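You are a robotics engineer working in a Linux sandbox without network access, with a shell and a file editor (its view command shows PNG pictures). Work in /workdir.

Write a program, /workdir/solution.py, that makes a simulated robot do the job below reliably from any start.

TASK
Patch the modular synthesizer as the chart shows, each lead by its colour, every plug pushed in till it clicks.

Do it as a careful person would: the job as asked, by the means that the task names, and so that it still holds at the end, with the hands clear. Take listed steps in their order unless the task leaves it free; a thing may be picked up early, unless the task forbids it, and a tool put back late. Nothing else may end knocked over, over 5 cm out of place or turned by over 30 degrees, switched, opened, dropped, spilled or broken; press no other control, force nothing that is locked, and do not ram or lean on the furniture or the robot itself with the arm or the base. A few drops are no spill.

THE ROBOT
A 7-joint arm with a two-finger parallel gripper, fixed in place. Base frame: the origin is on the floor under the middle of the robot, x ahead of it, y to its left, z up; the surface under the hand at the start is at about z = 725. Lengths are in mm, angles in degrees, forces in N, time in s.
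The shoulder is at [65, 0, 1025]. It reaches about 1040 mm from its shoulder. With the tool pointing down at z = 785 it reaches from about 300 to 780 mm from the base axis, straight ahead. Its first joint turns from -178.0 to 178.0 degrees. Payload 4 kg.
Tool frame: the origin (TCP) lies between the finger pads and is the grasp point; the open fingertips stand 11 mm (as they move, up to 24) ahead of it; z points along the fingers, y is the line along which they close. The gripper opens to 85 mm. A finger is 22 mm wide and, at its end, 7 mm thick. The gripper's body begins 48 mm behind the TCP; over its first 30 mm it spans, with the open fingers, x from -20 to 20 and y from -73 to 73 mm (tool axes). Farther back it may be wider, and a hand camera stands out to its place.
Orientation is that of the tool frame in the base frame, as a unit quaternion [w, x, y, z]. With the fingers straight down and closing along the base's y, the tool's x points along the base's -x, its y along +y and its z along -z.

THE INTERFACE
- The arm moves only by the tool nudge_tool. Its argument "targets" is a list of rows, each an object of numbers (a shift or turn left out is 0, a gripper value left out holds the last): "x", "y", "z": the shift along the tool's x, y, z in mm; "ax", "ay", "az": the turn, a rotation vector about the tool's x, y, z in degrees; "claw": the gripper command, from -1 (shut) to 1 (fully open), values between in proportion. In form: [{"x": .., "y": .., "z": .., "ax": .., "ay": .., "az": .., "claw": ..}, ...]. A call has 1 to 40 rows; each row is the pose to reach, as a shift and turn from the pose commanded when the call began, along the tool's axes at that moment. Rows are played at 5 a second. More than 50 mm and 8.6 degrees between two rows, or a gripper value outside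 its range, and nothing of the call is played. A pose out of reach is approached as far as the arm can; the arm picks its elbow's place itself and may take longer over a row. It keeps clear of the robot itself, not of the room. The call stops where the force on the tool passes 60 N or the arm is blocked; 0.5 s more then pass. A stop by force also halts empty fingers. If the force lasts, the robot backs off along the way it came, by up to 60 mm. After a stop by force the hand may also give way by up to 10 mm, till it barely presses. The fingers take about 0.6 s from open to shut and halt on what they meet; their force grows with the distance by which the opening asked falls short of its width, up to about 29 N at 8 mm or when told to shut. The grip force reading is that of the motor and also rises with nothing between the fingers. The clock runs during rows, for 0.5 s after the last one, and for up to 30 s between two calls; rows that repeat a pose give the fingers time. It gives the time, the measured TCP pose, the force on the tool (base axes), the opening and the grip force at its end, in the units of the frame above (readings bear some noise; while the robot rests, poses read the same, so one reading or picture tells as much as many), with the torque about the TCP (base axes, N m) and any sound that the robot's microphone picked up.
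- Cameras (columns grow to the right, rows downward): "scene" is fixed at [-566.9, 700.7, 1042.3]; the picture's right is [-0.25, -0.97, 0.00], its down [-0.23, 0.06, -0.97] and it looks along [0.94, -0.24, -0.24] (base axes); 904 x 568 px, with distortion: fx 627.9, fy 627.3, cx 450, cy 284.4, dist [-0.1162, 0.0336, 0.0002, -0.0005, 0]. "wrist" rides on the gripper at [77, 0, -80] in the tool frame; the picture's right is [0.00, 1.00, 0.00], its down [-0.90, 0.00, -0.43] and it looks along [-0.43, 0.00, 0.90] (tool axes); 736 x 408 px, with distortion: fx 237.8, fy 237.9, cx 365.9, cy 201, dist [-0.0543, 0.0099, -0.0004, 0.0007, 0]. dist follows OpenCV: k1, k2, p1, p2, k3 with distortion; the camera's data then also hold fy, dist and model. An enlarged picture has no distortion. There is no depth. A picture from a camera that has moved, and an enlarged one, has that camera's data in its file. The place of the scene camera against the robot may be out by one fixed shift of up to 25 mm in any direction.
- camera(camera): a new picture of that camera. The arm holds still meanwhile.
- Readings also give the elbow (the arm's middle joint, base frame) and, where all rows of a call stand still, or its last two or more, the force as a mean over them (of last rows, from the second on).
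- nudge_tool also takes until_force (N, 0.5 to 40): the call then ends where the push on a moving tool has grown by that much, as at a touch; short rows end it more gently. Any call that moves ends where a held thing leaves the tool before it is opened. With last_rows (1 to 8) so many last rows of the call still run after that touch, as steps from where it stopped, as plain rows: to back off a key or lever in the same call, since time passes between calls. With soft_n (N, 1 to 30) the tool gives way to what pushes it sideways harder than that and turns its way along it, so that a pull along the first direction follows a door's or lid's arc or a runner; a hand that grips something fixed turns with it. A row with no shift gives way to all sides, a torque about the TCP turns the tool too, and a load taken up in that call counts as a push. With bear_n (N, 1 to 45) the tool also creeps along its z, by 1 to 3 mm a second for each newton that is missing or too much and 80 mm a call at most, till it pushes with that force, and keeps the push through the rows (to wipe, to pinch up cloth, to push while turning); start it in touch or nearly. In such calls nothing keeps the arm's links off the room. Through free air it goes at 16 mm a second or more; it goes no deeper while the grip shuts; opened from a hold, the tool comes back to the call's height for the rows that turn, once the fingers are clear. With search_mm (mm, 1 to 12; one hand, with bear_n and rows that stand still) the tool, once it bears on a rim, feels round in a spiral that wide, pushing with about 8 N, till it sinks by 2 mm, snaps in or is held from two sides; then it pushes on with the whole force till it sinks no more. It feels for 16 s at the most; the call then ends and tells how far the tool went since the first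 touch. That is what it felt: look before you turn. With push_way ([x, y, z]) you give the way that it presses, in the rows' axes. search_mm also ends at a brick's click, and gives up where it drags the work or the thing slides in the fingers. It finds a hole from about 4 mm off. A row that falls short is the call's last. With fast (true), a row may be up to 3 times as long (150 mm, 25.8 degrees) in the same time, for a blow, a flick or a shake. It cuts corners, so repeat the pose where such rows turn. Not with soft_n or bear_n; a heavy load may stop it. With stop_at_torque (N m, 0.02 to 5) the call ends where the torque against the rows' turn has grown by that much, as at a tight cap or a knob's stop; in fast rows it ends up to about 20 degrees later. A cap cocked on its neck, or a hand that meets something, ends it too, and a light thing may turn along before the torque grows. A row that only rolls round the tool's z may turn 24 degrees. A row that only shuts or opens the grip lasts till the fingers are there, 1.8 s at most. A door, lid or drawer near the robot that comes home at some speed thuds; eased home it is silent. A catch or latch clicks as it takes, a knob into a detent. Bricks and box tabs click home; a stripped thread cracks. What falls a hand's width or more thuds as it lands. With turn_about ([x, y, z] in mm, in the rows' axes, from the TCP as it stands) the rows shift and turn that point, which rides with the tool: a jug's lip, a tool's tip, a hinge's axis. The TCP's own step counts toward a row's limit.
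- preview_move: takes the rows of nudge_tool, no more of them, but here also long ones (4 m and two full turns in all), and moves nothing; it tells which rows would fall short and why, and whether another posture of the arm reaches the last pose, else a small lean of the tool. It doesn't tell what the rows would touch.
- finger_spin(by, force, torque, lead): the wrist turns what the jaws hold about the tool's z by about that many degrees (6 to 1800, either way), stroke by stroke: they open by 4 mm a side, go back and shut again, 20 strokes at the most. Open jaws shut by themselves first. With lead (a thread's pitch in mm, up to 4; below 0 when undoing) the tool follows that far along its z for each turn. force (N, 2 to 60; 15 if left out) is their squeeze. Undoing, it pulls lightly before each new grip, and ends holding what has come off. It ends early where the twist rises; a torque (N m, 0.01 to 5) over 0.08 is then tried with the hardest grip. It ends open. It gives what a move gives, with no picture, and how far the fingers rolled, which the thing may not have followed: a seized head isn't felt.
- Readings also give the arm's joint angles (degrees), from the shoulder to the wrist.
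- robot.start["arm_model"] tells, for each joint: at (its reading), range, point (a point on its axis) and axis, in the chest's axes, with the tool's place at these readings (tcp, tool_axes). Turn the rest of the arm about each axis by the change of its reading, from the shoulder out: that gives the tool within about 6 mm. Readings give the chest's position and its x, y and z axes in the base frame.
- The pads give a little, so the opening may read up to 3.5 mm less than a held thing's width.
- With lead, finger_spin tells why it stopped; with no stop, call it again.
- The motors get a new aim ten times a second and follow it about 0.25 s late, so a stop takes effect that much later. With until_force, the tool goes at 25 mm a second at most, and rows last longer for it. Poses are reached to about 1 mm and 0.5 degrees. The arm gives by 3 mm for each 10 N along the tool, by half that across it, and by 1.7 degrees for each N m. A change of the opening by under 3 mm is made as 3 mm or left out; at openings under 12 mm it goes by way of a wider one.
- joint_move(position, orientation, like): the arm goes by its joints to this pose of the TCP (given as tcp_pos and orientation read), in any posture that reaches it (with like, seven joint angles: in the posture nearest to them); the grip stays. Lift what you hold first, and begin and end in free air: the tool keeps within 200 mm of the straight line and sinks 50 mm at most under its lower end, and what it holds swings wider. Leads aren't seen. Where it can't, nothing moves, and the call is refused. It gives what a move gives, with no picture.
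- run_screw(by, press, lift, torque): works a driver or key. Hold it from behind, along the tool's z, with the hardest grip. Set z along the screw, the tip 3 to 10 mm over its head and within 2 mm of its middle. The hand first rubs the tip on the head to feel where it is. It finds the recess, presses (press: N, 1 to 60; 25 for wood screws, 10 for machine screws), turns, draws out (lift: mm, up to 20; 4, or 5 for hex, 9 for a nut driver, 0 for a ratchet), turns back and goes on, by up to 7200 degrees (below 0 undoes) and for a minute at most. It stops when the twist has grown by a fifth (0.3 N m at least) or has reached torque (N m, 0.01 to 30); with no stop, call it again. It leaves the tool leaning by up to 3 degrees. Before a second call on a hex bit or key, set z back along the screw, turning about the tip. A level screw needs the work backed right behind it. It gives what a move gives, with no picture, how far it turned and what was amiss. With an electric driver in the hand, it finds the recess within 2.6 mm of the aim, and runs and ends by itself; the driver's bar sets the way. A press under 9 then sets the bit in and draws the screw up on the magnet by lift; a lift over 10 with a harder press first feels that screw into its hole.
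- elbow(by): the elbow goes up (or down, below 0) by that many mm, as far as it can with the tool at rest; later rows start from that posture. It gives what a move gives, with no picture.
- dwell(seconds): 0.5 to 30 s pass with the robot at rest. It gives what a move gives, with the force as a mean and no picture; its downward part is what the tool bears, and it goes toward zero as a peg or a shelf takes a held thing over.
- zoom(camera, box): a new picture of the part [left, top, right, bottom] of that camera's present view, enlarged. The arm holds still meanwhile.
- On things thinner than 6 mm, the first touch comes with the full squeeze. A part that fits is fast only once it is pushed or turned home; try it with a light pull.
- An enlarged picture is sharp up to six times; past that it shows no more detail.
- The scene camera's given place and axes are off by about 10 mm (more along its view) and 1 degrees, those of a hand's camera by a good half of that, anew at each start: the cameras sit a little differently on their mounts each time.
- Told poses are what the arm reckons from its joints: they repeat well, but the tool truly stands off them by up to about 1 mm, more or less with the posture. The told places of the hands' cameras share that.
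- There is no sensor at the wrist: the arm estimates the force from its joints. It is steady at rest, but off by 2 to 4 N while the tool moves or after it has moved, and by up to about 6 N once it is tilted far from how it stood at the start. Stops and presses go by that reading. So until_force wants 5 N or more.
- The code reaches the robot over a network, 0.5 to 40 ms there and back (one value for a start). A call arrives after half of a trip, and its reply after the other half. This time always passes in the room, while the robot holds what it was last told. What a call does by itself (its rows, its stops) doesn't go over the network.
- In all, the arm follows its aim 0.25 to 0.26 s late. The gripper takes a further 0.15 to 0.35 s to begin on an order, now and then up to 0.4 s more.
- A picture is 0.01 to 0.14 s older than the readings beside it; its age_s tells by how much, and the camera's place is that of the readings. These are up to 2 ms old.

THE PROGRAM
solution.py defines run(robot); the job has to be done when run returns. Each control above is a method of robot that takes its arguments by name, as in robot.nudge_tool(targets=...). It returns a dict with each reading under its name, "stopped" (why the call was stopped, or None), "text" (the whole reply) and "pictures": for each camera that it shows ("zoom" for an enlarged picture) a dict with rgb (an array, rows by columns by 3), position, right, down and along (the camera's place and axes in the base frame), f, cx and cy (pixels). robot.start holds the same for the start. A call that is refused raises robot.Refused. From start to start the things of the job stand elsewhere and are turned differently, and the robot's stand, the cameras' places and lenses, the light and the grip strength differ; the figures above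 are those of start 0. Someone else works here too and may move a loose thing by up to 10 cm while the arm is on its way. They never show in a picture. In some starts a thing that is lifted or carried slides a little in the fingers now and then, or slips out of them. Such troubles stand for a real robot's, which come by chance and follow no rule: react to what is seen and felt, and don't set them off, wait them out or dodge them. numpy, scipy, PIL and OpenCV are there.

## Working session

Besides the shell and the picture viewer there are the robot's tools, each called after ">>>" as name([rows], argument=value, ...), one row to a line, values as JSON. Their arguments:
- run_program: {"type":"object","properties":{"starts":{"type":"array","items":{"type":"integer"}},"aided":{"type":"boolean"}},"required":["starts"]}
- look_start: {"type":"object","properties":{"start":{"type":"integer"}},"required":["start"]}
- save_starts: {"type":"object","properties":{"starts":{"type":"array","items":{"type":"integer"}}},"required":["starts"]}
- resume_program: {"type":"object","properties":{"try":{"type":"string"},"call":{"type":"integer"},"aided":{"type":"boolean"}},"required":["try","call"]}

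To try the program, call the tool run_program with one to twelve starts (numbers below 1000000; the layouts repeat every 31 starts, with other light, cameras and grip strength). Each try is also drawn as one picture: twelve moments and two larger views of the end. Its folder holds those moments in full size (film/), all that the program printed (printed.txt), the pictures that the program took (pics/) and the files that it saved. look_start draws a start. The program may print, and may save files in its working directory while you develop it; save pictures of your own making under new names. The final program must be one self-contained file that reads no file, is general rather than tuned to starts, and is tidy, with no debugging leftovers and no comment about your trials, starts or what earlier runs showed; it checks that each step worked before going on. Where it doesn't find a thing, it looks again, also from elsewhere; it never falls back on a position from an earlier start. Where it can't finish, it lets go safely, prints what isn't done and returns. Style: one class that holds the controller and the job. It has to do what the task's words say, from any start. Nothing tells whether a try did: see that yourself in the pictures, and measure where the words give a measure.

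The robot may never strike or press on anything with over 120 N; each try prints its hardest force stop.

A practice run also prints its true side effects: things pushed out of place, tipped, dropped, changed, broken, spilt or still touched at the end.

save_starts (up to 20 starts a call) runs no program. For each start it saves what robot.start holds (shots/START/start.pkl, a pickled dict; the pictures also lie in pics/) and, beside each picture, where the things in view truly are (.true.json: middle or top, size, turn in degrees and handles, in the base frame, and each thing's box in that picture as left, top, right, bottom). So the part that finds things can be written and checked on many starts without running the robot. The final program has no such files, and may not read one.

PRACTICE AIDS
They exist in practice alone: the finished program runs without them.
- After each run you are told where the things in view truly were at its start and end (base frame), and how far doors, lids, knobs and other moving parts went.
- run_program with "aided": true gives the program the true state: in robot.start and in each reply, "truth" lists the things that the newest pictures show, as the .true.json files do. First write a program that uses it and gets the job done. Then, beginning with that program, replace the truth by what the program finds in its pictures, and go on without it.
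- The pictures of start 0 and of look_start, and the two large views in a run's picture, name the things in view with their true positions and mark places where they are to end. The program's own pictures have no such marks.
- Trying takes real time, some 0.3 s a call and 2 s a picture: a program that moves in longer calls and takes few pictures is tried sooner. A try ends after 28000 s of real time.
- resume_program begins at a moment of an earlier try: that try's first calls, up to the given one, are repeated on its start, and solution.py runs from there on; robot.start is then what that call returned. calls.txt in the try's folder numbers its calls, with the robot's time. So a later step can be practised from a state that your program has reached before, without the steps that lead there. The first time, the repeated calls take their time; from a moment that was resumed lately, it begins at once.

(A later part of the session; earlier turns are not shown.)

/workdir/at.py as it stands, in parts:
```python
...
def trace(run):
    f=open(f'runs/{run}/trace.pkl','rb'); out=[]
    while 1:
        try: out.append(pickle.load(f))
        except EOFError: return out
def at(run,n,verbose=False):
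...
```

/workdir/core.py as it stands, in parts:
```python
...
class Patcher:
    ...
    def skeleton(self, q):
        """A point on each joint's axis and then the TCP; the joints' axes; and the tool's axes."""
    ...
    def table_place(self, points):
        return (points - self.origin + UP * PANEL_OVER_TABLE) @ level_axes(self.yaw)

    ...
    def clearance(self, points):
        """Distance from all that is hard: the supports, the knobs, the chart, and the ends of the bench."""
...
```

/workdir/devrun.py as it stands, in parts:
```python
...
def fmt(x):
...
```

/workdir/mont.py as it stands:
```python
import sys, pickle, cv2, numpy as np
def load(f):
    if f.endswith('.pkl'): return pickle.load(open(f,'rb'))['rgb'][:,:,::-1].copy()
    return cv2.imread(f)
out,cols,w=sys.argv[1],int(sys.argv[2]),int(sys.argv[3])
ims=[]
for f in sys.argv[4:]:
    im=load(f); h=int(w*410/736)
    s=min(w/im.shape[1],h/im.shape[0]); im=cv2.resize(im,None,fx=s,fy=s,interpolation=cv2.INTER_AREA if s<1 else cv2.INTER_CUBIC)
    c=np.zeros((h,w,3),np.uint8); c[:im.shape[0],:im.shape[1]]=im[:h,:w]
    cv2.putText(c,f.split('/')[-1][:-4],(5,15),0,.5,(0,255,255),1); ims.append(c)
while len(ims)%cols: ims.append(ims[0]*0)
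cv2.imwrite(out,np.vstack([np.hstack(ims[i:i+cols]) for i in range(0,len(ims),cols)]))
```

```bash
cd /workdir; head -60 runs/024_start60/log.txt | cut -c1-220; cat t24.py; sed -i 's/023_\*/024_*/' t24.py; python t24.py | tail -20
```

```text
12 went [-5 5 -0 114 -8 51 36] [-12 5 -7 114 -7 51 35] 16.60
17 went [-0 8 -0 121 2 39 89] [-13 8 -14 121 6 39 86] 23.50
18 panel 11 0.06 [477.5 7.6 781.1] -1.37 [-0.1 -0.2 1.7] [-13 8 -14 121 6 39 86]
20 went [3 23 0 103 8 55 81] [-5 24 -11 103 13 55 76] 24.90
21 panel 10 0.08 [476.9 7.7 781.5] -1.67 [-0.25 -0.81 0.95] [-5 24 -11 103 13 55 76]
23 went [-3 13 0 121 2 34 92] [-15 14 -14 120 8 34 86] 26.30
24 panel 9 0.07 [477.1 8.0 781.5] -1.66 [-0.08 -0.97 0.75] [-15 14 -14 120 8 34 86]
36 went [5 8 0 118 0 41 -100] [19 8 16 118 -4 41 -95] 36.70
39 went [-1 23 -0 103 -8 54 -86] [9 23 14 104 -15 55 -79] 38.00
42 went [17 21 0 92 12 70 -113] [30 21 18 93 5 70 -106] 39.90
45 went [44 14 22 123 23 35 -134] [44 13 23 124 23 35 -134] 41.70
58 went [-23 5 0 123 -26 42 131] [-27 6 -4 123 -26 41 131] 51.90
59 panel 12 0.09 [476.1 14.7 781.7] -1.59 [-0.9 -6.5 -2.7] [-27 6 -4 123 -26 41 131]
59    rehearsal failed 16 0 [-27 6 -4 123 -26 41 131]
65 went [3 3 -0 108 0 64 -5] [-4 3 -7 107 1 64 -5] 57.40
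70 went [27 -7 33 132 -13 14 43] [6 -7 14 132 -28 16 58] 60.80
71 chart [60.0 144.8] [4.9 59.3] [0.03 0.03 0.03 0.04]
71 chart leads {'white': [(0, 0), (1, 0)], 'green': [(1, 1), (3, 0)], 'yellow': [(1, 2), (2, 0)], 'red': [(2, 1), (4, 0)], 'blue': [(3, 1), (5, 1)], 'purple': [(3, 2), (4, 1)], 'orange': [(4, 2), (5, 0)]}
75 went [18 5 0 101 29 55 33] [18 5 1 101 29 55 34] 64.20
76 chart [63.9 151.5] [4.4 60.9] [0.04 0.06 0.06 0.07]
76 chart leads {'white': [(0, 0), (1, 0)], 'green': [(1, 1), (3, 0)], 'yellow': [(1, 2), (2, 0)], 'red': [(2, 1), (4, 0)], 'blue': [(3, 1), (5, 1)], 'purple': [(3, 2), (4, 1)], 'orange': [(4, 2), (5, 0)]}
84 went [-30 8 -0 116 0 44 -2] [-10 8 24 117 -5 44 4] 70.40
85 face -0.07
85 watch 0.39 0.15 [-1.3 -10.5 0.0] -0.20
85 SHIFTED
89 went [3 8 -0 113 -1 65 -5] [10 8 7 114 -2 65 -3] 75.90
90 face 0.11
90 watch 0.31 0.22 [1.2 2.8 0.0] 0.20
94 went [36 11 0 113 2 45 -9] [29 11 -8 112 5 45 -12] 81.20
95 face 0.04
95 watch 0.49 0.15 [1.4 7.3 0.0] 0.20
95 SHIFTED
99 went [23 -18 10 136 14 39 -24] [20 -18 9 136 12 39 -20] 86.80
100 FOLLOW 0.50 0.15 [-0.1 -4.4 0.0] -0.20
100 SHIFTED
100 ===== red ((2 1) (4 0)) 86.80
102 went [31 4 -0 122 5 61 -4] [32 4 1 122 5 61 -4] 90.00
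103 face 0.14
103 watch 0.40 0.29 [1.3 4.1 0.0] 0.20
105 in sight red (0.64 0.62) ((0.86 True [-58.7 -162.3 5.8] [0.90 -0.44 0.00]) (0.85 True [-75.3 -196.5 5.7] [0.90 -0.44 0.00]))
105 costs (96.79 102.41) (0.00 0.00)
111 plan 96.79 30 [56 70 25 91 1 78 -153] ((4 0) 0.00 6.41)
113 hover [0.08 0.87] 0.10 [-58.4 -162.6 6.0] [0.91 -0.40 0.00] [64 68 38 88 -6 86 -142]
114 moved 0.85 [-68.8 -163.9 2.4] [0.90 -0.44 0.00]
116 at grasp [-0.33 -0.10 0.39] [2.8 1.8 -2.3]
117 straddling [0.81] [0.81] [0.62 0.34 -1.43] 0.80
118 shut 12.10 30.80
120 held 0.22 tip [4.6 -0.2 48.6] angle 29.94 -0.12 was [4.6 -0.0 48.6] 29.96
120    to table 114.57 [-304.4 -40.2 34.9] [-0.85 -0.53 0.00] True
123 elbow 40.57 [88 42 50 137 57 -7 -98] [67 33 20 137 -75 -15 35] [73 36 29 137 -63 -9 23] 5.20 2.75
126 elbow 64.48 [-26 60 -55 121 38 8 36] [-13 49 -33 121 -69 17 139] [-14 49 -34 122 -67 16 137] 4.60 0.96
129 down 1.71 0.30 12.10
129 laid True [-319.3 -50.0 15.0] [3.8 -0.1 0.0]
130 REGRIP (None [-319.2 -50.2 6.0] [-0.85 -0.53 0.00])
133 skimmed 35 [-2.5 -1.4 7.6] [1.5 3.8 11.8]
138 ===== red ((2 1) (4 0)) 141.60
142 went [37 16 0 106 -6 47 24] [42 16 6 107 -8 47 27] 145.80
143 face 0.03
143 watch 0.15 0.15 [-0.2 6.6 0.0] -0.30
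144 in sight red (0.61) ((0.75 True [-310.0 -34.4 5.8] [-0.73 0.69 0.00]))
from at import *
for run in sorted(glob.glob('runs/023_*')):
    run=run[5:]
    T=trace(run); c=at(run,60); lo=[]
    for n,k,kw,o in T:
        if 'leant' in o['text'] : print(run,n,[l for l in o['text'].splitlines() if 'leant' in l or 'hardest' in l])
        if 'joint angles' in o and n>20:
            pts=c.skeleton(np.array(o['joint angles']))[0]
            lo.append((c.wall_distance(pts[3]),c.wall_distance(pts[5]),n))
    lo=np.array(lo); k=np.argsort(lo[:,0])[:4]; j=lo[:,1].argmin()
    print(run,'elbow',fmt(np.round(lo[k,0])),lo[k,2],'wrist %.0f'%lo[j,1],lo[j,2],[l for l in T[-1][3]['text'].splitlines() if 'hardest' in l])
024_start57 elbow [89.0 89.0 100.0 100.0] [ 436.  438. 1002. 1004.] wrist 69 761.0 []
024_start58 elbow [87.0 89.0 89.0 106.0] [547. 544. 546. 549.] wrist 95 875.0 []
024_start59 elbow [97.0 97.0 110.0 111.0] [341. 343. 344. 566.] wrist 63 562.0 []
024_start60 elbow [85.0 85.0 86.0 86.0] [887. 889. 884. 883.] wrist 62 2163.0 []
024_start61 490 ['the wrist leant on something, up to 8 N']
024_start61 491 ['the wrist leant on something, up to 8 N']
024_start61 494 ['the wrist leant on something, up to 6 N']
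024_start61 elbow [85.0 86.0 89.0 90.0] [972. 969. 273. 966.] wrist 55 279.0 []
024_start62 elbow [92.0 136.0 137.0 144.0] [88. 82. 84. 91.] wrist 99 426.0 []
024_start63 elbow [113.0 113.0 114.0 120.0] [593. 591. 590. 594.] wrist 71 707.0 []
024_start64 elbow [78.0 78.0 78.0 78.0] [972. 970. 872. 874.] wrist 64 549.0 []
024_start65 elbow [164.0 164.0 164.0 172.0] [71. 69. 68. 72.] wrist 112 558.0 []
024_start66 elbow [82.0 84.0 84.0 84.0] [832. 576. 578. 834.] wrist 39 840.0 []
024_start67 elbow [99.0 99.0 103.0 103.0] [ 77.  79. 685. 687.] wrist 93 73.0 []
024_start68 elbow [102.0 105.0 105.0 106.0] [839. 842. 843. 844.] wrist 80 65.0 []
```

View /workdir/runs/024_start60/film.png

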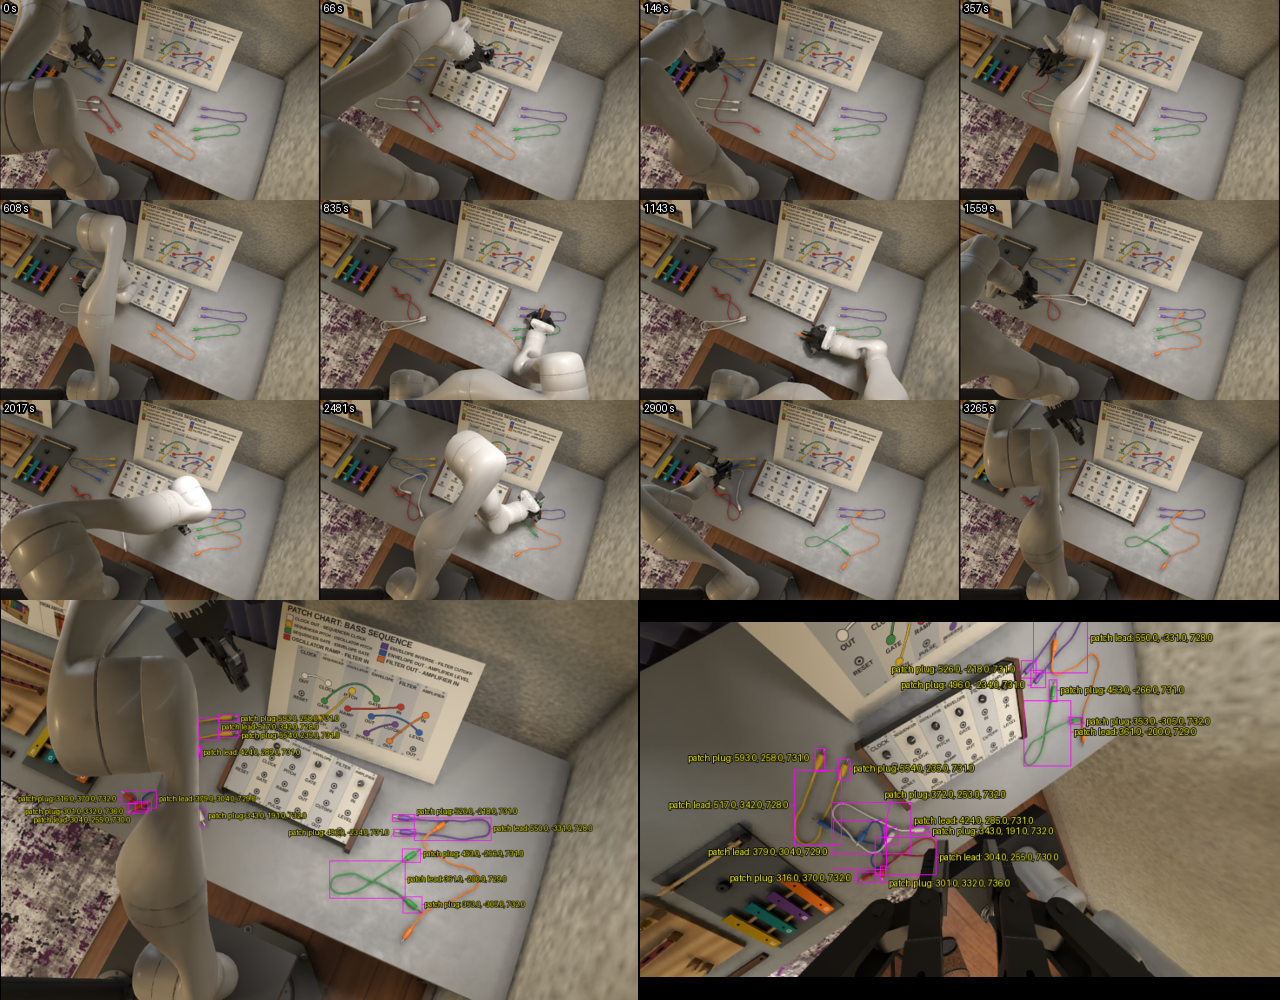

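```bash
cd /workdir; ls runs/024_start60 | head -20; ls runs/024_start60/pics | head -30; sed -n 1,62p runs/024_start60/calls.txt | cut -c1-100 | grep -v "preview\|nudge"
```

```text
calls.txt
d
film
film.png
log.txt
pics
printed.txt
solution.py
start.pkl
trace.pkl
000_scene.json
000_scene.png
000_wrist.json
000_wrist.png
002_scene.json
002_scene.png
015_wrist.json
015_wrist.png
021_zoom.json
021_zoom.png
024_zoom.json
024_zoom.png
028_zoom.json
028_zoom.png
042_zoom.json
042_zoom.png
046_zoom.json
046_zoom.png
049_zoom.json
049_zoom.png
052_zoom.json
052_zoom.png
067_zoom.json
067_zoom.png
075_zoom.json
075_zoom.png
081_zoom.json
081_zoom.png
086_zoom.json
086_zoom.png
2 1.4 s camera
13 16.6 s camera
18 23.5 s zoom
21 24.9 s zoom
24 26.4 s zoom
37 36.7 s zoom
40 38.0 s zoom
43 39.9 s zoom
46 41.7 s zoom
59 51.9 s zoom
```

```bash
cd /workdir/runs/024_start60/pics; python /workdir/mont.py /workdir/m.jpg 3 640 015_wrist.png 021_zoom.png 024_zoom.png 028_zoom.png 042_zoom.png 046_zoom.png 049_zoom.png 052_zoom.png 067_zoom.png; cd /workdir; cat > t57.py <<'E'
from at import *
from t50 import load
print(open('at.py').read())
E
python t57.py; cat runs/024_start60/pics/042_zoom.json
```

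```text
import pickle,glob,re,sys
from devrun import *
def trace(run):
    f=open(f'runs/{run}/trace.pkl','rb'); out=[]
    while 1:
        try: out.append(pickle.load(f))
        except EOFError: return out
def at(run,n,verbose=False):
    c=Patcher(type('F',(),dict(start=pickle.load(open(f'runs/{run}/start.pkl','rb')),Refused=Exception)))
    fs=sorted(glob.glob(f'runs/{run}/d/state*.pkl'),key=lambda f:int(f.split('state')[1][:-4]))
    st=[f for f in fs if int(f.split('state')[1][:-4])<=n] or fs[:1]
    for k,v in pickle.load(open(st[-1],'rb')).items(): setattr(c,k,v)
    c.reading=[o for m,k,kw,o in trace(run) if m<=n and 'joint angles' in o][-1]; c.aim=c.pose()
    ov=[f for f in sorted(glob.glob(f'runs/{run}/d/*survey*.pkl')) if int(f.split('/')[-1][:4])<=n]
    if ov: c.overview=pickle.load(open(ov[-1],'rb'))['view']
    c.colour=[l.split()[2] for l in open(f'runs/{run}/log.txt') if ' ===== ' in l and int(l.split()[0])<=n][-1:]
    c.colour=c.colour and c.colour[0]
    if verbose: c.note=lambda *w: print(*[fmt(x) for x in w])
    return c
def line(run,n,key):
    l=[l for l in open(f'runs/{run}/log.txt') if l.split()[:2]==[str(n),key]][0]
    return [np.array([float(x) for x in g.split()]) for g in re.findall(r'\[([^\]]*)\]',l)]

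{"position": [418.1, -45.9, 1028.0], "right": [-0.9732, 0.0783, -0.2161], "down": [-0.0277, 0.8935, 0.4482], "along": [0.2281, 0.4422, -0.8674], "f": 517.8, "cx": 370.8, "cy": 342.6, "age_s": 0.023}
```

View /workdir/m.jpg

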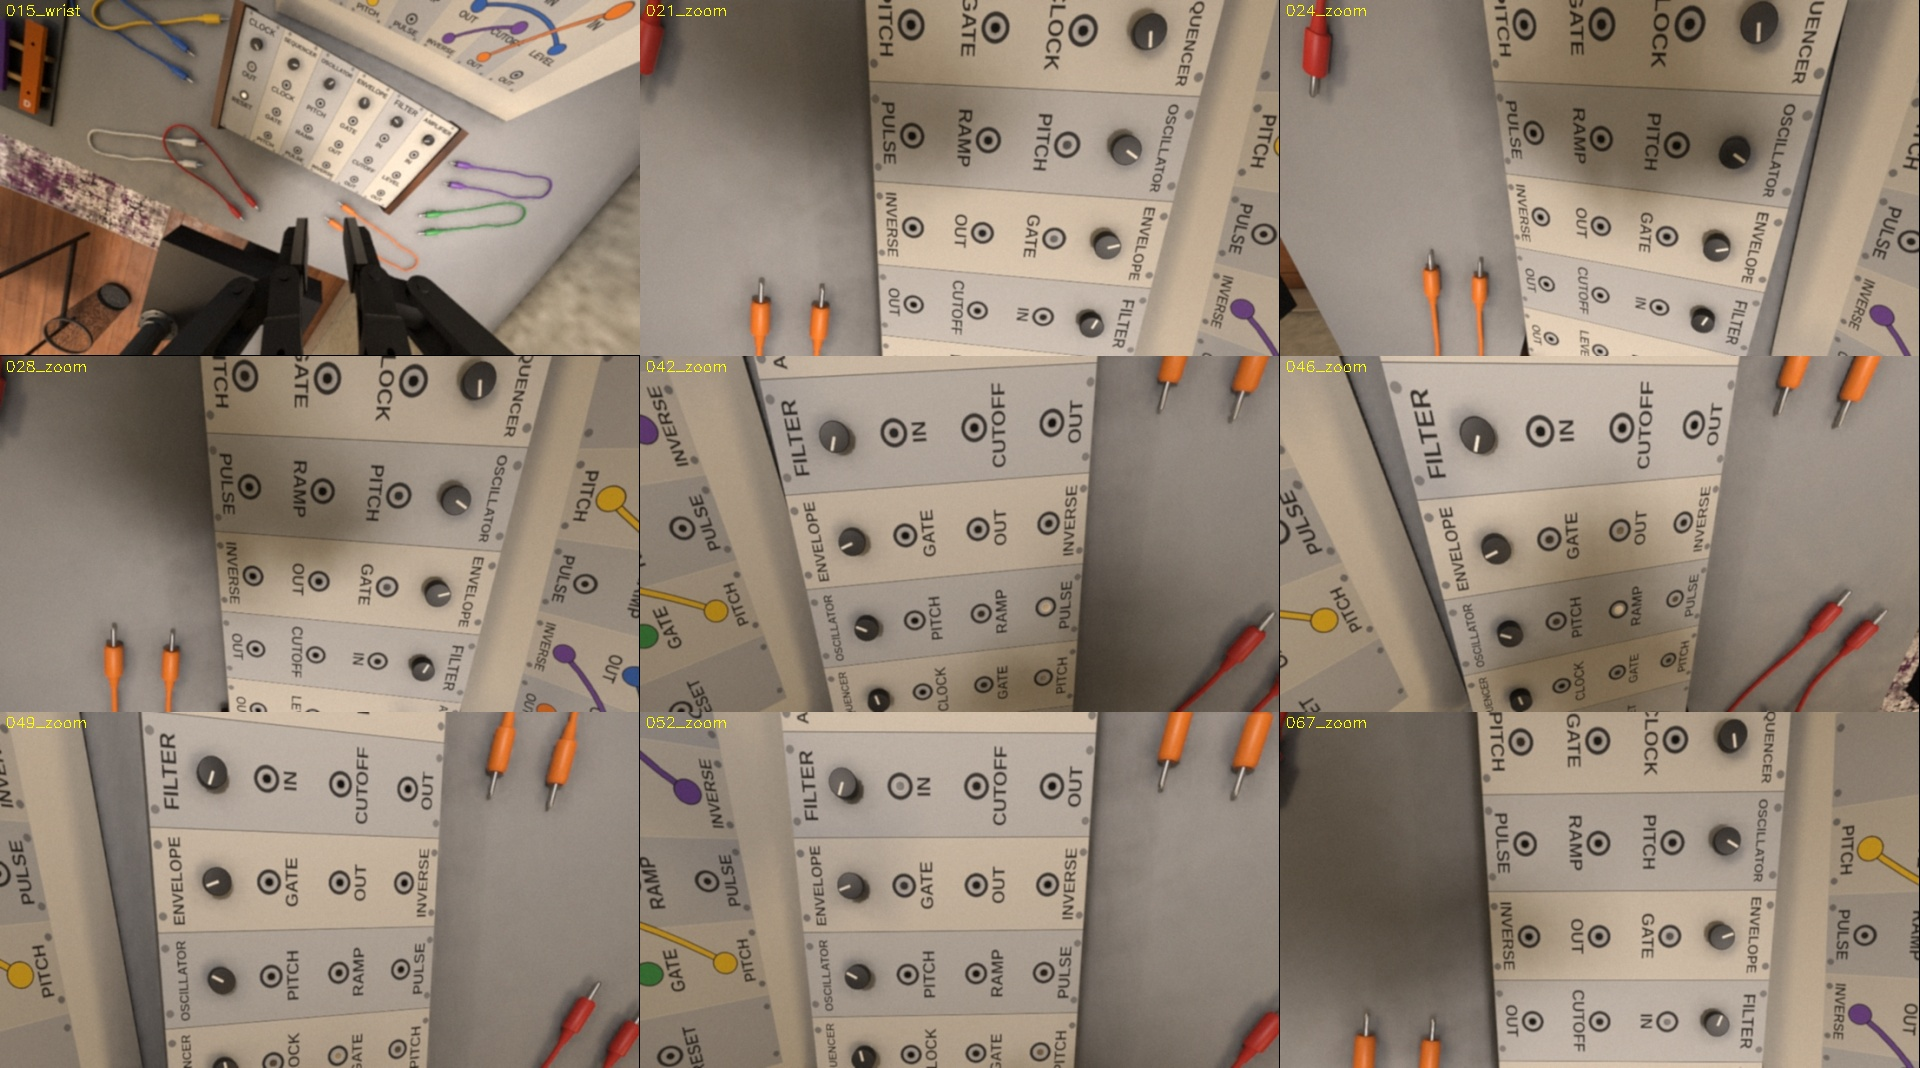

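```bash
cd /workdir; awk '$1>=470 && $1<=500' runs/024_start61/log.txt | cut -c1-200; python - <<'E'
from at import *
T=trace('024_start61'); c=at('024_start61',490)
for n,k,kw,o in T:
    if 484<=n<=496 and 'joint angles' in o:
        pts,_,r=c.skeleton(np.array(o['joint angles']))
        print(n,k,fmt(np.array(o['joint angles'])),'wrist',fmt(c.table_place(pts[5])),'tcp',fmt(c.table_place(pts[7])),'elbow',fmt(c.table_place(pts[3])),'clear %.0f'%c.clearance(pts[5]),fmt(pts[5]),o['wrist_force'],[l for l in o['text'].splitlines() if 'leant' in l])
E
./sum.sh 024_start57 024_start61 024_start65
```

```text
470 down 3.60 2.77 12.00
470 laid True [-224.2 -149.9 10.0] [-0.6 -0.1 5.7]
471 REGRIP (None [-224.2 -149.9 6.0] [-0.99 -0.14 0.00])
474 skimmed 30 [0.63 1.04 0.46] [0.3 3.0 2.7]
475 straddling [0.23] [0.51] [-2.9 1.1 -5.7] 4.07
476 shut 12.00 28.60
478 held 0.28 tip [7.3 0.6 47.2] angle 29.75 -0.01 was [7.5 -0.0 47.5] 29.78
479 elbow 47.88 [15 83 -64 112 30 8 66] [19 76 -56 112 -45 9 138] [19 76 -57 112 -39 9 132] 4.30 0.65
479    to table 96.08 [-302.7 -68.0 30.6] [-0.91 -0.41 -0.00] True
482 elbow 24.13 [18 61 -58 113 -44 17 125] [22 57 -51 113 -58 22 137] [22 57 -51 113 -57 22 136] 1.40 0.66
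489 elbow 29.92 [41 74 -35 72 -35 51 120] [51 69 -15 72 -56 60 132] [48 70 -21 72 -50 57 129] 1.50 0.70
490 down 2.48 0.70 12.00
490 laid True [-320.8 -75.0 14.3] [-0.8 2.3 2.2]
491 REGRIP (None [-320.7 -74.7 6.0] [-0.91 -0.41 0.00])
494 skimmed 40 [-1.1 -0.7 4.2] [-1.4 -0.7 11.3]
495 straddling [0.23] [0.24] [0.91 -0.06 0.66] 13.89
496 shut 12.40 28.80
498 held 0.15 tip [8.7 -0.2 46.8] angle 39.60 -0.20 was [8.7 0.0 46.7] 39.62
498    to table 75.11 [-305.8 -43.6 30.1] [-0.91 -0.41 -0.00] True
484 nudge_tool [33 46 -38 96 -44 46 106] wrist [18.5 -33.2 391.5] tcp [-231.3 -111.1 226.2] elbow [205.4 -189.5 590.3] clear 312 [333.3 409.0 1115.6] [-1.2, 2.3, 1.9] []
486 nudge_tool [41 64 -36 73 -35 55 113] wrist [-36.6 55.4 308.0] tcp [-281.4 -54.3 153.7] elbow [156.5 -117.9 485.8] clear 212 [372.8 505.5 1032.1] [0.3, 2.0, 0.9] []
488 nudge_tool [41 74 -35 72 -35 51 120] wrist [-35.3 54.1 212.3] tcp [-280.2 -55.2 57.8] elbow [151.4 -92.3 418.8] clear 117 [372.5 503.7 936.3] [-1.6, -0.1, 1.9] []
489 elbow [48 70 -21 72 -50 57 129] wrist [-34.1 53.5 215.6] tcp [-279.0 -56.1 61.3] elbow [107.9 -107.7 445.3] clear 120 [372.7 502.4 939.6] [-1.2, 2.8, 0.9] []
490 nudge_tool [50 74 -22 70 -51 54 131] wrist [-56.8 42.8 177.7] tcp [-303.4 -66.5 25.9] elbow [93.4 -100.6 413.8] clear 86 [350.7 514.5 901.7] [-0.8, 2.3, 2.2] ['the wrist leant on something, up to 8 N']
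491 nudge_tool [50 74 -22 71 -51 54 131] wrist [-57.2 42.2 177.6] tcp [-303.9 -67.2 26.0] elbow [93.4 -100.6 413.8] clear 86 [350.0 514.5 901.6] [-1.1, 1.5, 3.7] ['the wrist leant on something, up to 8 N']
494 nudge_tool [56 68 -16 72 -49 50 124] wrist [-87.8 29.0 222.3] tcp [-306.2 -66.9 25.1] elbow [56.2 -126.2 454.9] clear 132 [321.4 531.5 946.4] [-1.4, -0.7, 11.3] ['the wrist leant on something, up to 6 N']
496 nudge_tool [56 69 -16 72 -49 50 124] wrist [-87.4 29.7 220.1] tcp [-306.5 -67.1 24.0] elbow [56.5 -125.2 452.8] clear 129 [322.2 531.6 944.1] [-1.1, 2.4, 9.4] []
## 024_start57
60 red1 t58: s2 P30 sh12 >40 t p*3 OK
99 red2 t105: s1 c P30 sh12 >21 t p*3 OK
147 ora1 t171: s2 P120 sh12 RG sk40 sh12 >50 t p*4 OK
208 ora2 t270: s0*3 s1 P30 sh12 >42 t p*3 OK
272 whi1 t346: s2 c P35 sh12 RG sk30 sh0 seek- y
322 whi1 t426: s2 c P40 sh12 >00 t p*3 OK
363 whi2 t488: s1 c P30 sh12 >10 t p*3 OK
401 gre1 t546: s2 c P90 sh12 RG sk40 sh12 RG sk35 sh12 RG sk30 sh12 y*2
480 gre1 t669: s1 P30 sh12 >30 t p*3 OK
521 gre2 t733: y*2 s1 c P30 sh12 >11 t p*5 R p OK
576 pur1 t824: s2 P90 sh12 RG sk35 sh12 RG sk35 sh12 >41 t p*3 OK
674 pur2 t958: s1 P90 sh12 RG sk35 sh12 RG sk35 sh12 RG sk35 sh0 seek-
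764 pur2 t1101: s1 P90 sh12 RG sk35 sk45 sh12 >32 t*3 p*4 OK
838 blu1 t1207: s2 P105 sh12 RG sk30 sh12 >51 t p*3 OK
890 blu2 t1301: s0*2 s1 c s0
914 blu2 t1319: CAB P115 pin3 HAUL s1 P90 sh12 RG sk35 sh12 RG sk30 sh12 >31 t p*3 OK
1038 yel1 t1515: s2 P75 sh12 RG sk30 sh12 RG sk30*2 sh12 RG sk30*2 sh12
1103 yel1 t1615: s2 P35 sh12 >20 t p*3 OK
1142 yel2 t1679: s1 P120 P60 sh12 RG sk30*2 sh12 RG sk30*2 sh12 RG sk30*2 sh12
1222 yel2 t1813: s1 c P90 sh12 RG sk30 sh12 >12 t p*3 OK F(0.69 0.15 [0.13 0.23] 0.00) y*2 I*14
## 024_start61
54 red1 t53: s2 P30 sh12 >21 t p*3 OK
91 red2 t103: s1 c P35 sh12 >40 t p*5 R p*2 OK
147 ora1 t185: s2 P30 sh12 >42 t p*4 OK
209 ora2 t261: s1 c CAB P65 pin3 RG sk30 sh3 seek-
280 ora2 t342: s1 P40 sh12 >50 t p*5 R p*3 OK
363 whi1 t438: s2 c P45 sh12 >00 t p*7 R p*6 R p*7 OK
438 whi2 t546: y s1 P105 sh12 RG sk30 sh12 RG sk40 sh12 RG sk35 sh0 seek
516 whi2 t691: s1 P40 sh12 >10 t p*4 OK y*3
560 gre1 t758: s2 P90 sh12 RG sk40 sh12 >30 t p*4 OK y*3
626 gre2 t856: s1 c P105 sh12 RG sk30 sh12 >11 t p*3 OK
703 blu1 t972: s2 P90 sh12 RG sk30 sh12 >51 t p*5 OK
769 blu2 t1100: s0*3 s1 P45 sh12 >31 t p*5 R p*3 OK y*2
841 yel1 t1194: s2 P90 sh12 RG sk30 sh12 >20 t p*3 OK
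895 yel2 t1289: s1 c P30 sh12 >12 t p*4 OK
933 pur1 t1350: s2 c P90 sh12 RG sk30 sh12 >32 t p*7 R p*2 OK
1014 pur2 t1469: s0 s1 c y CAB P90
1065 pur2 t1522: s0 s1 CAB
1103 pur2 t1555: CAB P65 pin3 s1 CAB
1170 pur2 t1634: CAB P65 pin2 s1 c CAB
1235 pur2 t1719: CAB P90 pin3 HAUL s1 P105 sh12 RG sk30*2 sh12 >41 t p*4 OK F(0.64 0.15 [-0.76 -0.24] -0.20) I*14
## 024_start65
52 gre1 t51: s2 P30 sh12 >30 t p*3 OK
96 gre2 t101: s1 c P35 sh12 >11 t p*3 OK
140 red1 t171: s2 P45 sh12 >40 t p*5 OK
189 red2 t247: s1 c P75 sh12 RG sk30*2 sh12 y >21 t p*3 OK
258 ora1 t361: s2 P90 sh12 RG sk35 sh12 >50 t p*3 OK
331 ora2 t484: s1 c P35 sh12 >42 t p*3 OK
381 whi1 t554: s2 P90 sh12 RG sk30 sh12 >00 t p*2 OK
430 whi2 t635: s1 P90 sh0 seek sk90 sh12 RG sk30 sh12 >10 t p*3 OK
484 blu1 t726: s2 P75 sh12 RG sk30 sh6 seek-
519 blu1 t780: s2 c P35 sh12 >51 t p*3 OK
559 blu2 t848: s1 c P30 sh12 >31 t p*5 OK y
606 yel1 t920: s0*2 s1 c P75 sh12 h SNAG h SNAG h SNAG laid- F(0.74 0.15 [-0.29 -1.45] 0.50) SHIFTED
676 yel1 t1030: s2 c P75 sh12 RG sk35 sk40 sh12 RG sk35 sh4 seek- y*2
741 yel1 t1135: s2 P30 sh12 >12 t p*7 R p*3 OK
795 yel2 t1226: y s0*3 s1 c s0
828 yel2 t1253: CAB P90 pin3 HAUL s1 P60 sh12 RG sk30 sh12 >20 t p*4 OK
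916 pur1 t1399: s2 P75 sh12 RG sk30 sh12 >41 t*5 NOENT >41 t p*5 OK F(0.70 0.15 [0.02 0.17] 0.00)
1011 pur2 t1533: s0*2 s1 P105 sh12 RG sk30*2 sh12 y laid-
1060 pur2 t1622: y*2 s1 P90 sh12 RG
1086 pur2 t1673: s1 P90 sh12 RG sk45 sh12 >32 t*3 p*6 R p*4 OK F(0.69 0.15 [0.02 0.09] 0.00) I*14
```

```bash
cd /workdir; grep -n -B12 -A3 "INSERTED green (1 1)" runs/024_start67/log.txt | cut -c1-190; grep " seat " runs/024_start67/log.txt | cut -c1-150; ls runs/024_start67/film; python - <<'E'
import glob,re,numpy as np
v=[]
for lg in sorted(glob.glob('runs/024_*/log.txt')):
    L=open(lg).read().split('\n')
    for i,l in enumerate(L):
        if ' INSERTED ' in l:
            p=[m for m in L[i-4:i] if ' push ' in m][-1]
            g=re.findall(r'\[([^\]]*)\]',p); v.append((float(g[0].split()[2]),float(g[1].split()[2])))
v=np.array(v); print(len(v),np.percentile(v,[0,5,25,50,75,95,100],axis=0).round(1))
E
```

```text
507-953 straddling [0.76] [0.76] [-2.1 0.4 -2.6] 7.04
508-954 shut 12.00 35.20
509-956 held 0.69 tip [5.6 1.5 43.9] angle 29.61 1.64 was [7.2 0.0 46.6] 29.96
510-961 carry (1 1) 170.00 133.26 83.13 [26 40 -6 86 38 67 21]
511-963 face 0.33
512-966 held 0.48 tip [5.7 1.2 44.0] angle 29.58 2.42 was [5.6 1.5 43.9] 29.61
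513-966 above [-0.1 -0.3 12.8] False [0.00 0.00 0.00] [-0.8 0.5 2.1]
514-967 touch [0.2 1.1 -7.3] [0.2 0.4 6.0] None
515-968 push [0.4 1.3 -9.1] [-0.9 1.2 9.8] None
516-969 push [0.6 1.4 -9.9] [-1.4 0.3 12.7] None
517-970 HEARD snap
518-970 push [0.4 1.2 -12.4] [-2.1 -0.9 12.4] snap
519:971 INSERTED green (1 1) True [25 51 -4 83 40 60 18] 1489.50
520-978 went [7 1 0 122 8 34 -17] [10 1 4 122 7 34 -16] 1503.50
521-979 FOLLOW 0.69 0.15 [-0.03 0.23 0.00] 0.00
522-981 went [3 20 -0 101 2 48 -9] [6 20 4 101 0 48 -7] 1506.60
999 seat (0 0) white [[0.52 0.00 0.47 0.53] [0.24 0.00 0.20 0.03]] True
999 seat (1 0) white [[0.43 0.49 0.45 0.41] [0.19 0.10 0.15 0.07]] True
999 seat (1 1) green [[0.57 0.68 0.51 0.37] [0.47 0.50 0.41 0.24]] True
999 seat (3 0) green [[0.55 0.70 0.47 0.67] [0.47 0.33 0.23 0.36]] True
999 seat (1 2) yellow [[0.66 0.77 0.58 0.42] [0.42 0.41 0.44 0.34]] True
999 seat (2 0) yellow [[0.68 0.81 0.47 0.54] [0.59 0.40 0.28 0.24]] True
999 seat (2 1) red [[0.25 0.77 0.72 0.71] [0.17 0.38 0.41 0.33]] True
999 seat (4 0) red [[0.38 0.39 0.40 0.34] [0.54 0.68 0.56 0.46]] True
999 seat (3 1) blue [[0.42 0.45 0.68 0.59] [0.30 0.30 0.39 0.26]] True
999 seat (5 1) blue [[0.69 0.64 0.74 0.44] [0.38 0.31 0.40 0.32]] True
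999 seat (3 2) purple [[0.54 0.38 0.26 0.48] [0.39 0.23 0.19 0.26]] True
999 seat (4 1) purple [[0.63 0.69 0.62 0.64] [0.43 0.32 0.35 0.45]] True
999 seat (4 2) orange [[0.39 0.54 0.29 0.50] [0.24 0.27 0.20 0.20]] True
999 seat (5 0) orange [[0.79 0.45 0.73 0.00] [0.48 0.24 0.39 0.00]] True
1074 seat (0 0) white [[0.51 0.00 0.47 0.53] [0.24 0.00 0.20 0.05]] True
1074 seat (1 0) white [[0.43 0.48 0.47 0.42] [0.19 0.07 0.12 0.09]] True
1074 seat (1 1) green [[0.56 0.71 0.56 0.38] [0.47 0.51 0.39 0.25]] True
1074 seat (3 0) green [[0.56 0.67 0.46 0.67] [0.47 0.30 0.23 0.37]] True
1074 seat (1 2) yellow [[0.66 0.78 0.58 0.42] [0.41 0.38 0.44 0.35]] True
1074 seat (2 0) yellow [[0.63 0.80 0.46 0.54] [0.52 0.40 0.30 0.24]] True
1074 seat (2 1) red [[0.24 0.77 0.73 0.71] [0.17 0.37 0.42 0.34]] True
1074 seat (4 0) red [[0.46 0.68 0.52 0.55] [0.37 0.31 0.40 0.46]] True
1074 seat (3 1) blue [[0.42 0.43 0.67 0.61] [0.28 0.29 0.40 0.26]] True
1074 seat (5 1) blue [[0.71 0.64 0.73 0.44] [0.38 0.31 0.41 0.31]] True
1074 seat (3 2) purple [[0.56 0.37 0.27 0.46] [0.38 0.22 0.18 0.26]] True
1074 seat (4 1) purple [[0.62 0.67 0.66 0.63] [0.42 0.32 0.38 0.44]] True
1074 seat (4 2) orange [[0.39 0.56 0.31 0.49] [0.24 0.30 0.19 0.21]] True
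1074 seat (5 0) orange [[0.80 0.47 0.73 0.00] [0.47 0.29 0.40 0.00]] True
00_0s.png
01_48s.png
02_96s.png
03_153s.png
04_258s.png
05_399s.png
06_561s.png
07_731s.png
08_904s.png
09_1118s.png
10_1383s.png
11_1630s.png
154 [[-17.    2.8]
 [-15.    5.2]
 [-14.3   7.1]
 [-14.    8.5]
 [-13.6   9.6]
 [-11.3  13.4]
 [ -9.2  30.2]]
```

View /workdir/runs/024_start67/film.png

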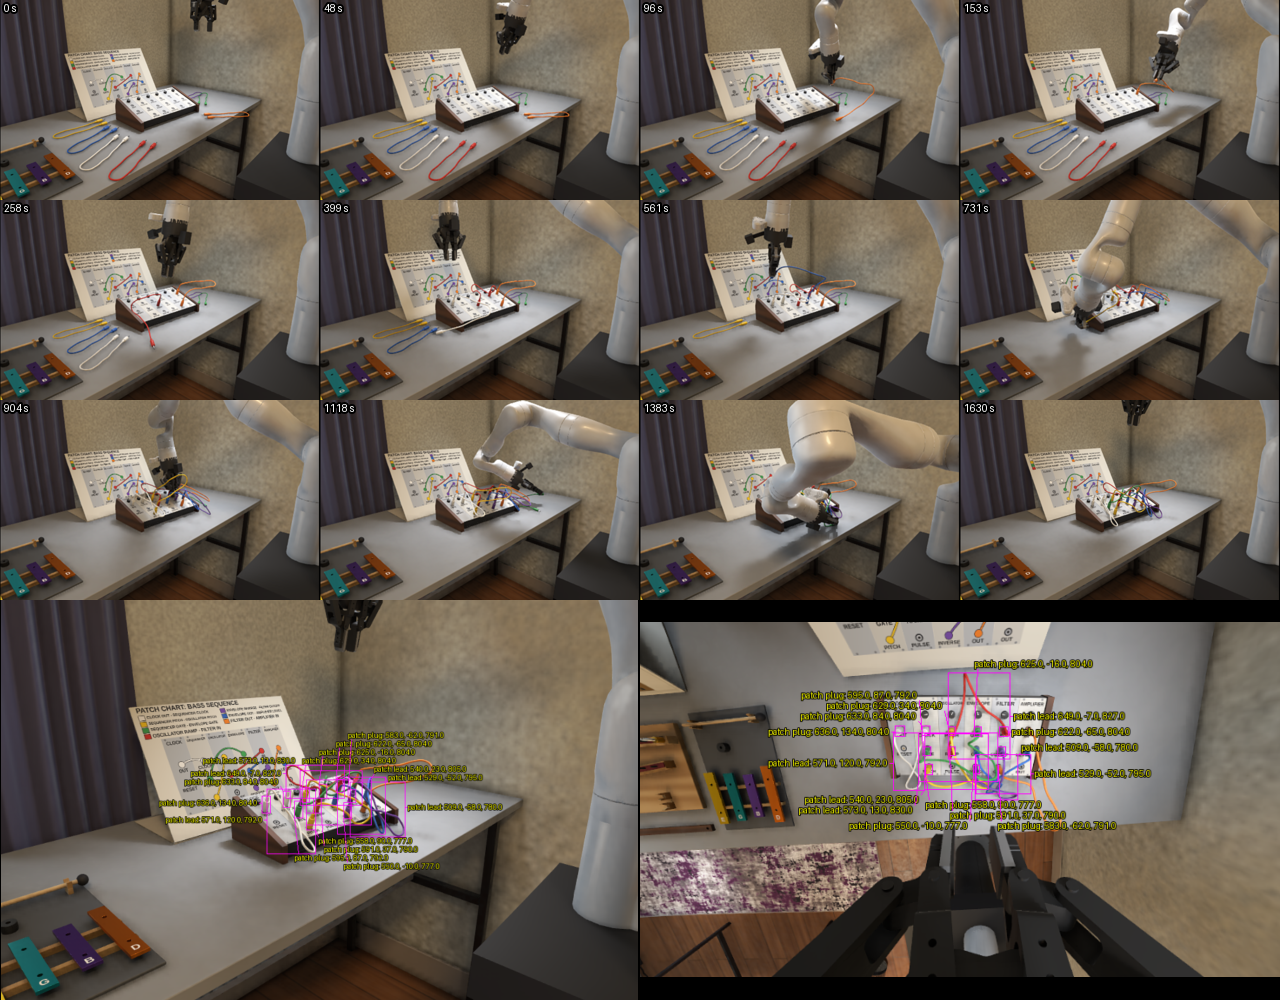

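```bash
cd /workdir; grep -n -B14 -A1 "red (4 0) True" runs/024_start67/log.txt | cut -c1-170 | head -40; awk '$1>=999 && $1<=1055' runs/024_start67/log.txt | grep -v " seat " | cut -c1-170; grep -h "HEARD" runs/024_*/log.txt | cut -d' ' -f2- | sort | uniq -c; grep -c "REPAIR\|UNCLICKED" runs/024_*/log.txt
```

```text
108-216 hover [0.82 0.84 0.84] 0.61 [-196.0 -166.2 7.8] [-0.43 -0.86 -0.28] [4 65 -18 63 -10 89 127]
109-218 at grasp [0.36 0.41 0.10] [0.2 -1.0 1.6]
110-219 straddling [0.80] [0.80] [-0.23 0.04 0.64] 1.18
111-220 shut 12.00 34.90
112-222 held 0.62 tip [7.6 0.3 46.8] angle 30.09 0.74 was [7.9 0.0 47.1] 30.16
113-230 carry (4 0) 100.00 123.18 66.11 [7 46 24 65 -12 81 20]
114-232 face 0.62
115-235 held 0.59 tip [7.6 0.1 46.6] angle 30.05 0.28 was [7.6 0.3 46.8] 30.09
116-235 above [-0.0 0.4 12.6] False [0.00 0.00 0.00] [-0.50 -0.10 -0.17]
117-236 touch [0.4 0.2 -7.2] [0.0 -0.9 3.2] None
118-237 push [0.2 -0.0 -8.9] [0.4 -1.0 8.2] None
119-238 push [0.3 0.1 -9.8] [-1.2 0.2 11.0] None
120-239 HEARD snap
121-239 push [0.1 -0.3 -14.0] [-2.2 1.9 5.6] snap
122:240 INSERTED red (4 0) True [6 56 23 62 -14 75 18] 327.20
123-245 ===== white ((0 0) (1 0)) 336.40
999 REPAIR red (4 0)
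1001 carry (4 0) 80.00 35.49 31.25 [-6 41 6 72 -8 73 -0]
1006 regripped in jack 20 0 12.00
1007 push [-0.9 -0.7 -8.2] [-2.4 -1.6 9.7] None
1008 push [-0.7 -0.6 -9.1] [-1.2 -2.1 10.7] None
1009 push [-0.8 -0.7 -13.5] [-0.8 1.4 8.7] None
1010 push [-0.7 -0.7 -13.5] [-1.0 -0.8 11.3] None
1011 push [-0.6 -0.7 -13.7] [-1.7 -1.0 17.9] None
1012 push [-0.4 -0.6 -14.1] [-1.4 -1.5 21.2] None
1013 push [-0.6 -0.2 -15.6] [-0.8 -1.2 21.4] None
1017 regripped in jack 8 11 6.40
1018 push [-0.0 -0.3 -7.2] [-1.9 0.9 6.9] None
1019 push [-0.3 0.4 -7.8] [-1.3 -0.1 12.2] None
1020 push [-0.3 0.7 -8.3] [-1.0 -0.3 16.0] None
1021 push [-0.1 1.0 -8.6] [-2.0 -0.9 19.9] None
1022 push [-0.3 1.7 -9.5] [-1.9 -2.1 23.7] None
1023 push [-0.3 1.8 -10.3] [-3.1 -2.5 26.6] None
1024 push [0.0 2.3 -11.0] [-1.2 -1.4 28.3] None
1028 regripped in jack 25 -2 11.50
1029 push [-0.5 -0.4 -7.6] [-0.5 0.3 8.5] None
1030 push [-0.4 -0.4 -7.7] [-1.1 -0.3 12.0] None
1031 push [-0.2 -0.6 -7.7] [-1.5 -1.6 15.9] None
1032 push [-0.1 -0.7 -8.1] [-0.5 -1.9 20.3] None
1033 push [-0.4 -0.4 -9.5] [-1.2 -1.1 23.0] None
1034 push [-0.1 -0.2 -11.5] [0.3 0.1 23.2] None
1035 push [-0.3 0.0 -13.3] [-0.6 -0.7 22.4] None
1039 regripped in jack 8 13 6.40
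1040 push [-0.2 -0.0 -7.9] [-1.2 1.0 5.3] None
1041 push [-0.3 0.3 -8.3] [-0.5 -0.1 8.1] None
1042 push [-0.0 0.8 -8.7] [-0.7 0.6 12.4] None
1043 push [-0.3 1.1 -8.8] [-1.3 -1.3 15.3] None
1044 push [-0.2 1.4 -9.7] [-2.0 -1.3 19.8] None
1045 push [0.2 1.9 -10.4] [-1.6 -0.9 22.6] None
1046 push [-0.1 2.4 -11.0] [-1.3 -1.9 26.9] None
1053 went [7 1 0 122 8 34 -17] [10 1 3 122 8 34 -17] 1606.70
1054 FOLLOW 0.69 0.15 [-0.05 0.30 0.00] 0.00
    154 HEARD snap
      4 HEARD thud
runs/024_start57/log.txt:0
runs/024_start58/log.txt:0
runs/024_start59/log.txt:0
runs/024_start60/log.txt:0
runs/024_start61/log.txt:0
runs/024_start62/log.txt:0
runs/024_start63/log.txt:1
runs/024_start64/log.txt:0
runs/024_start65/log.txt:0
runs/024_start66/log.txt:0
runs/024_start67/log.txt:1
runs/024_start68/log.txt:0
```

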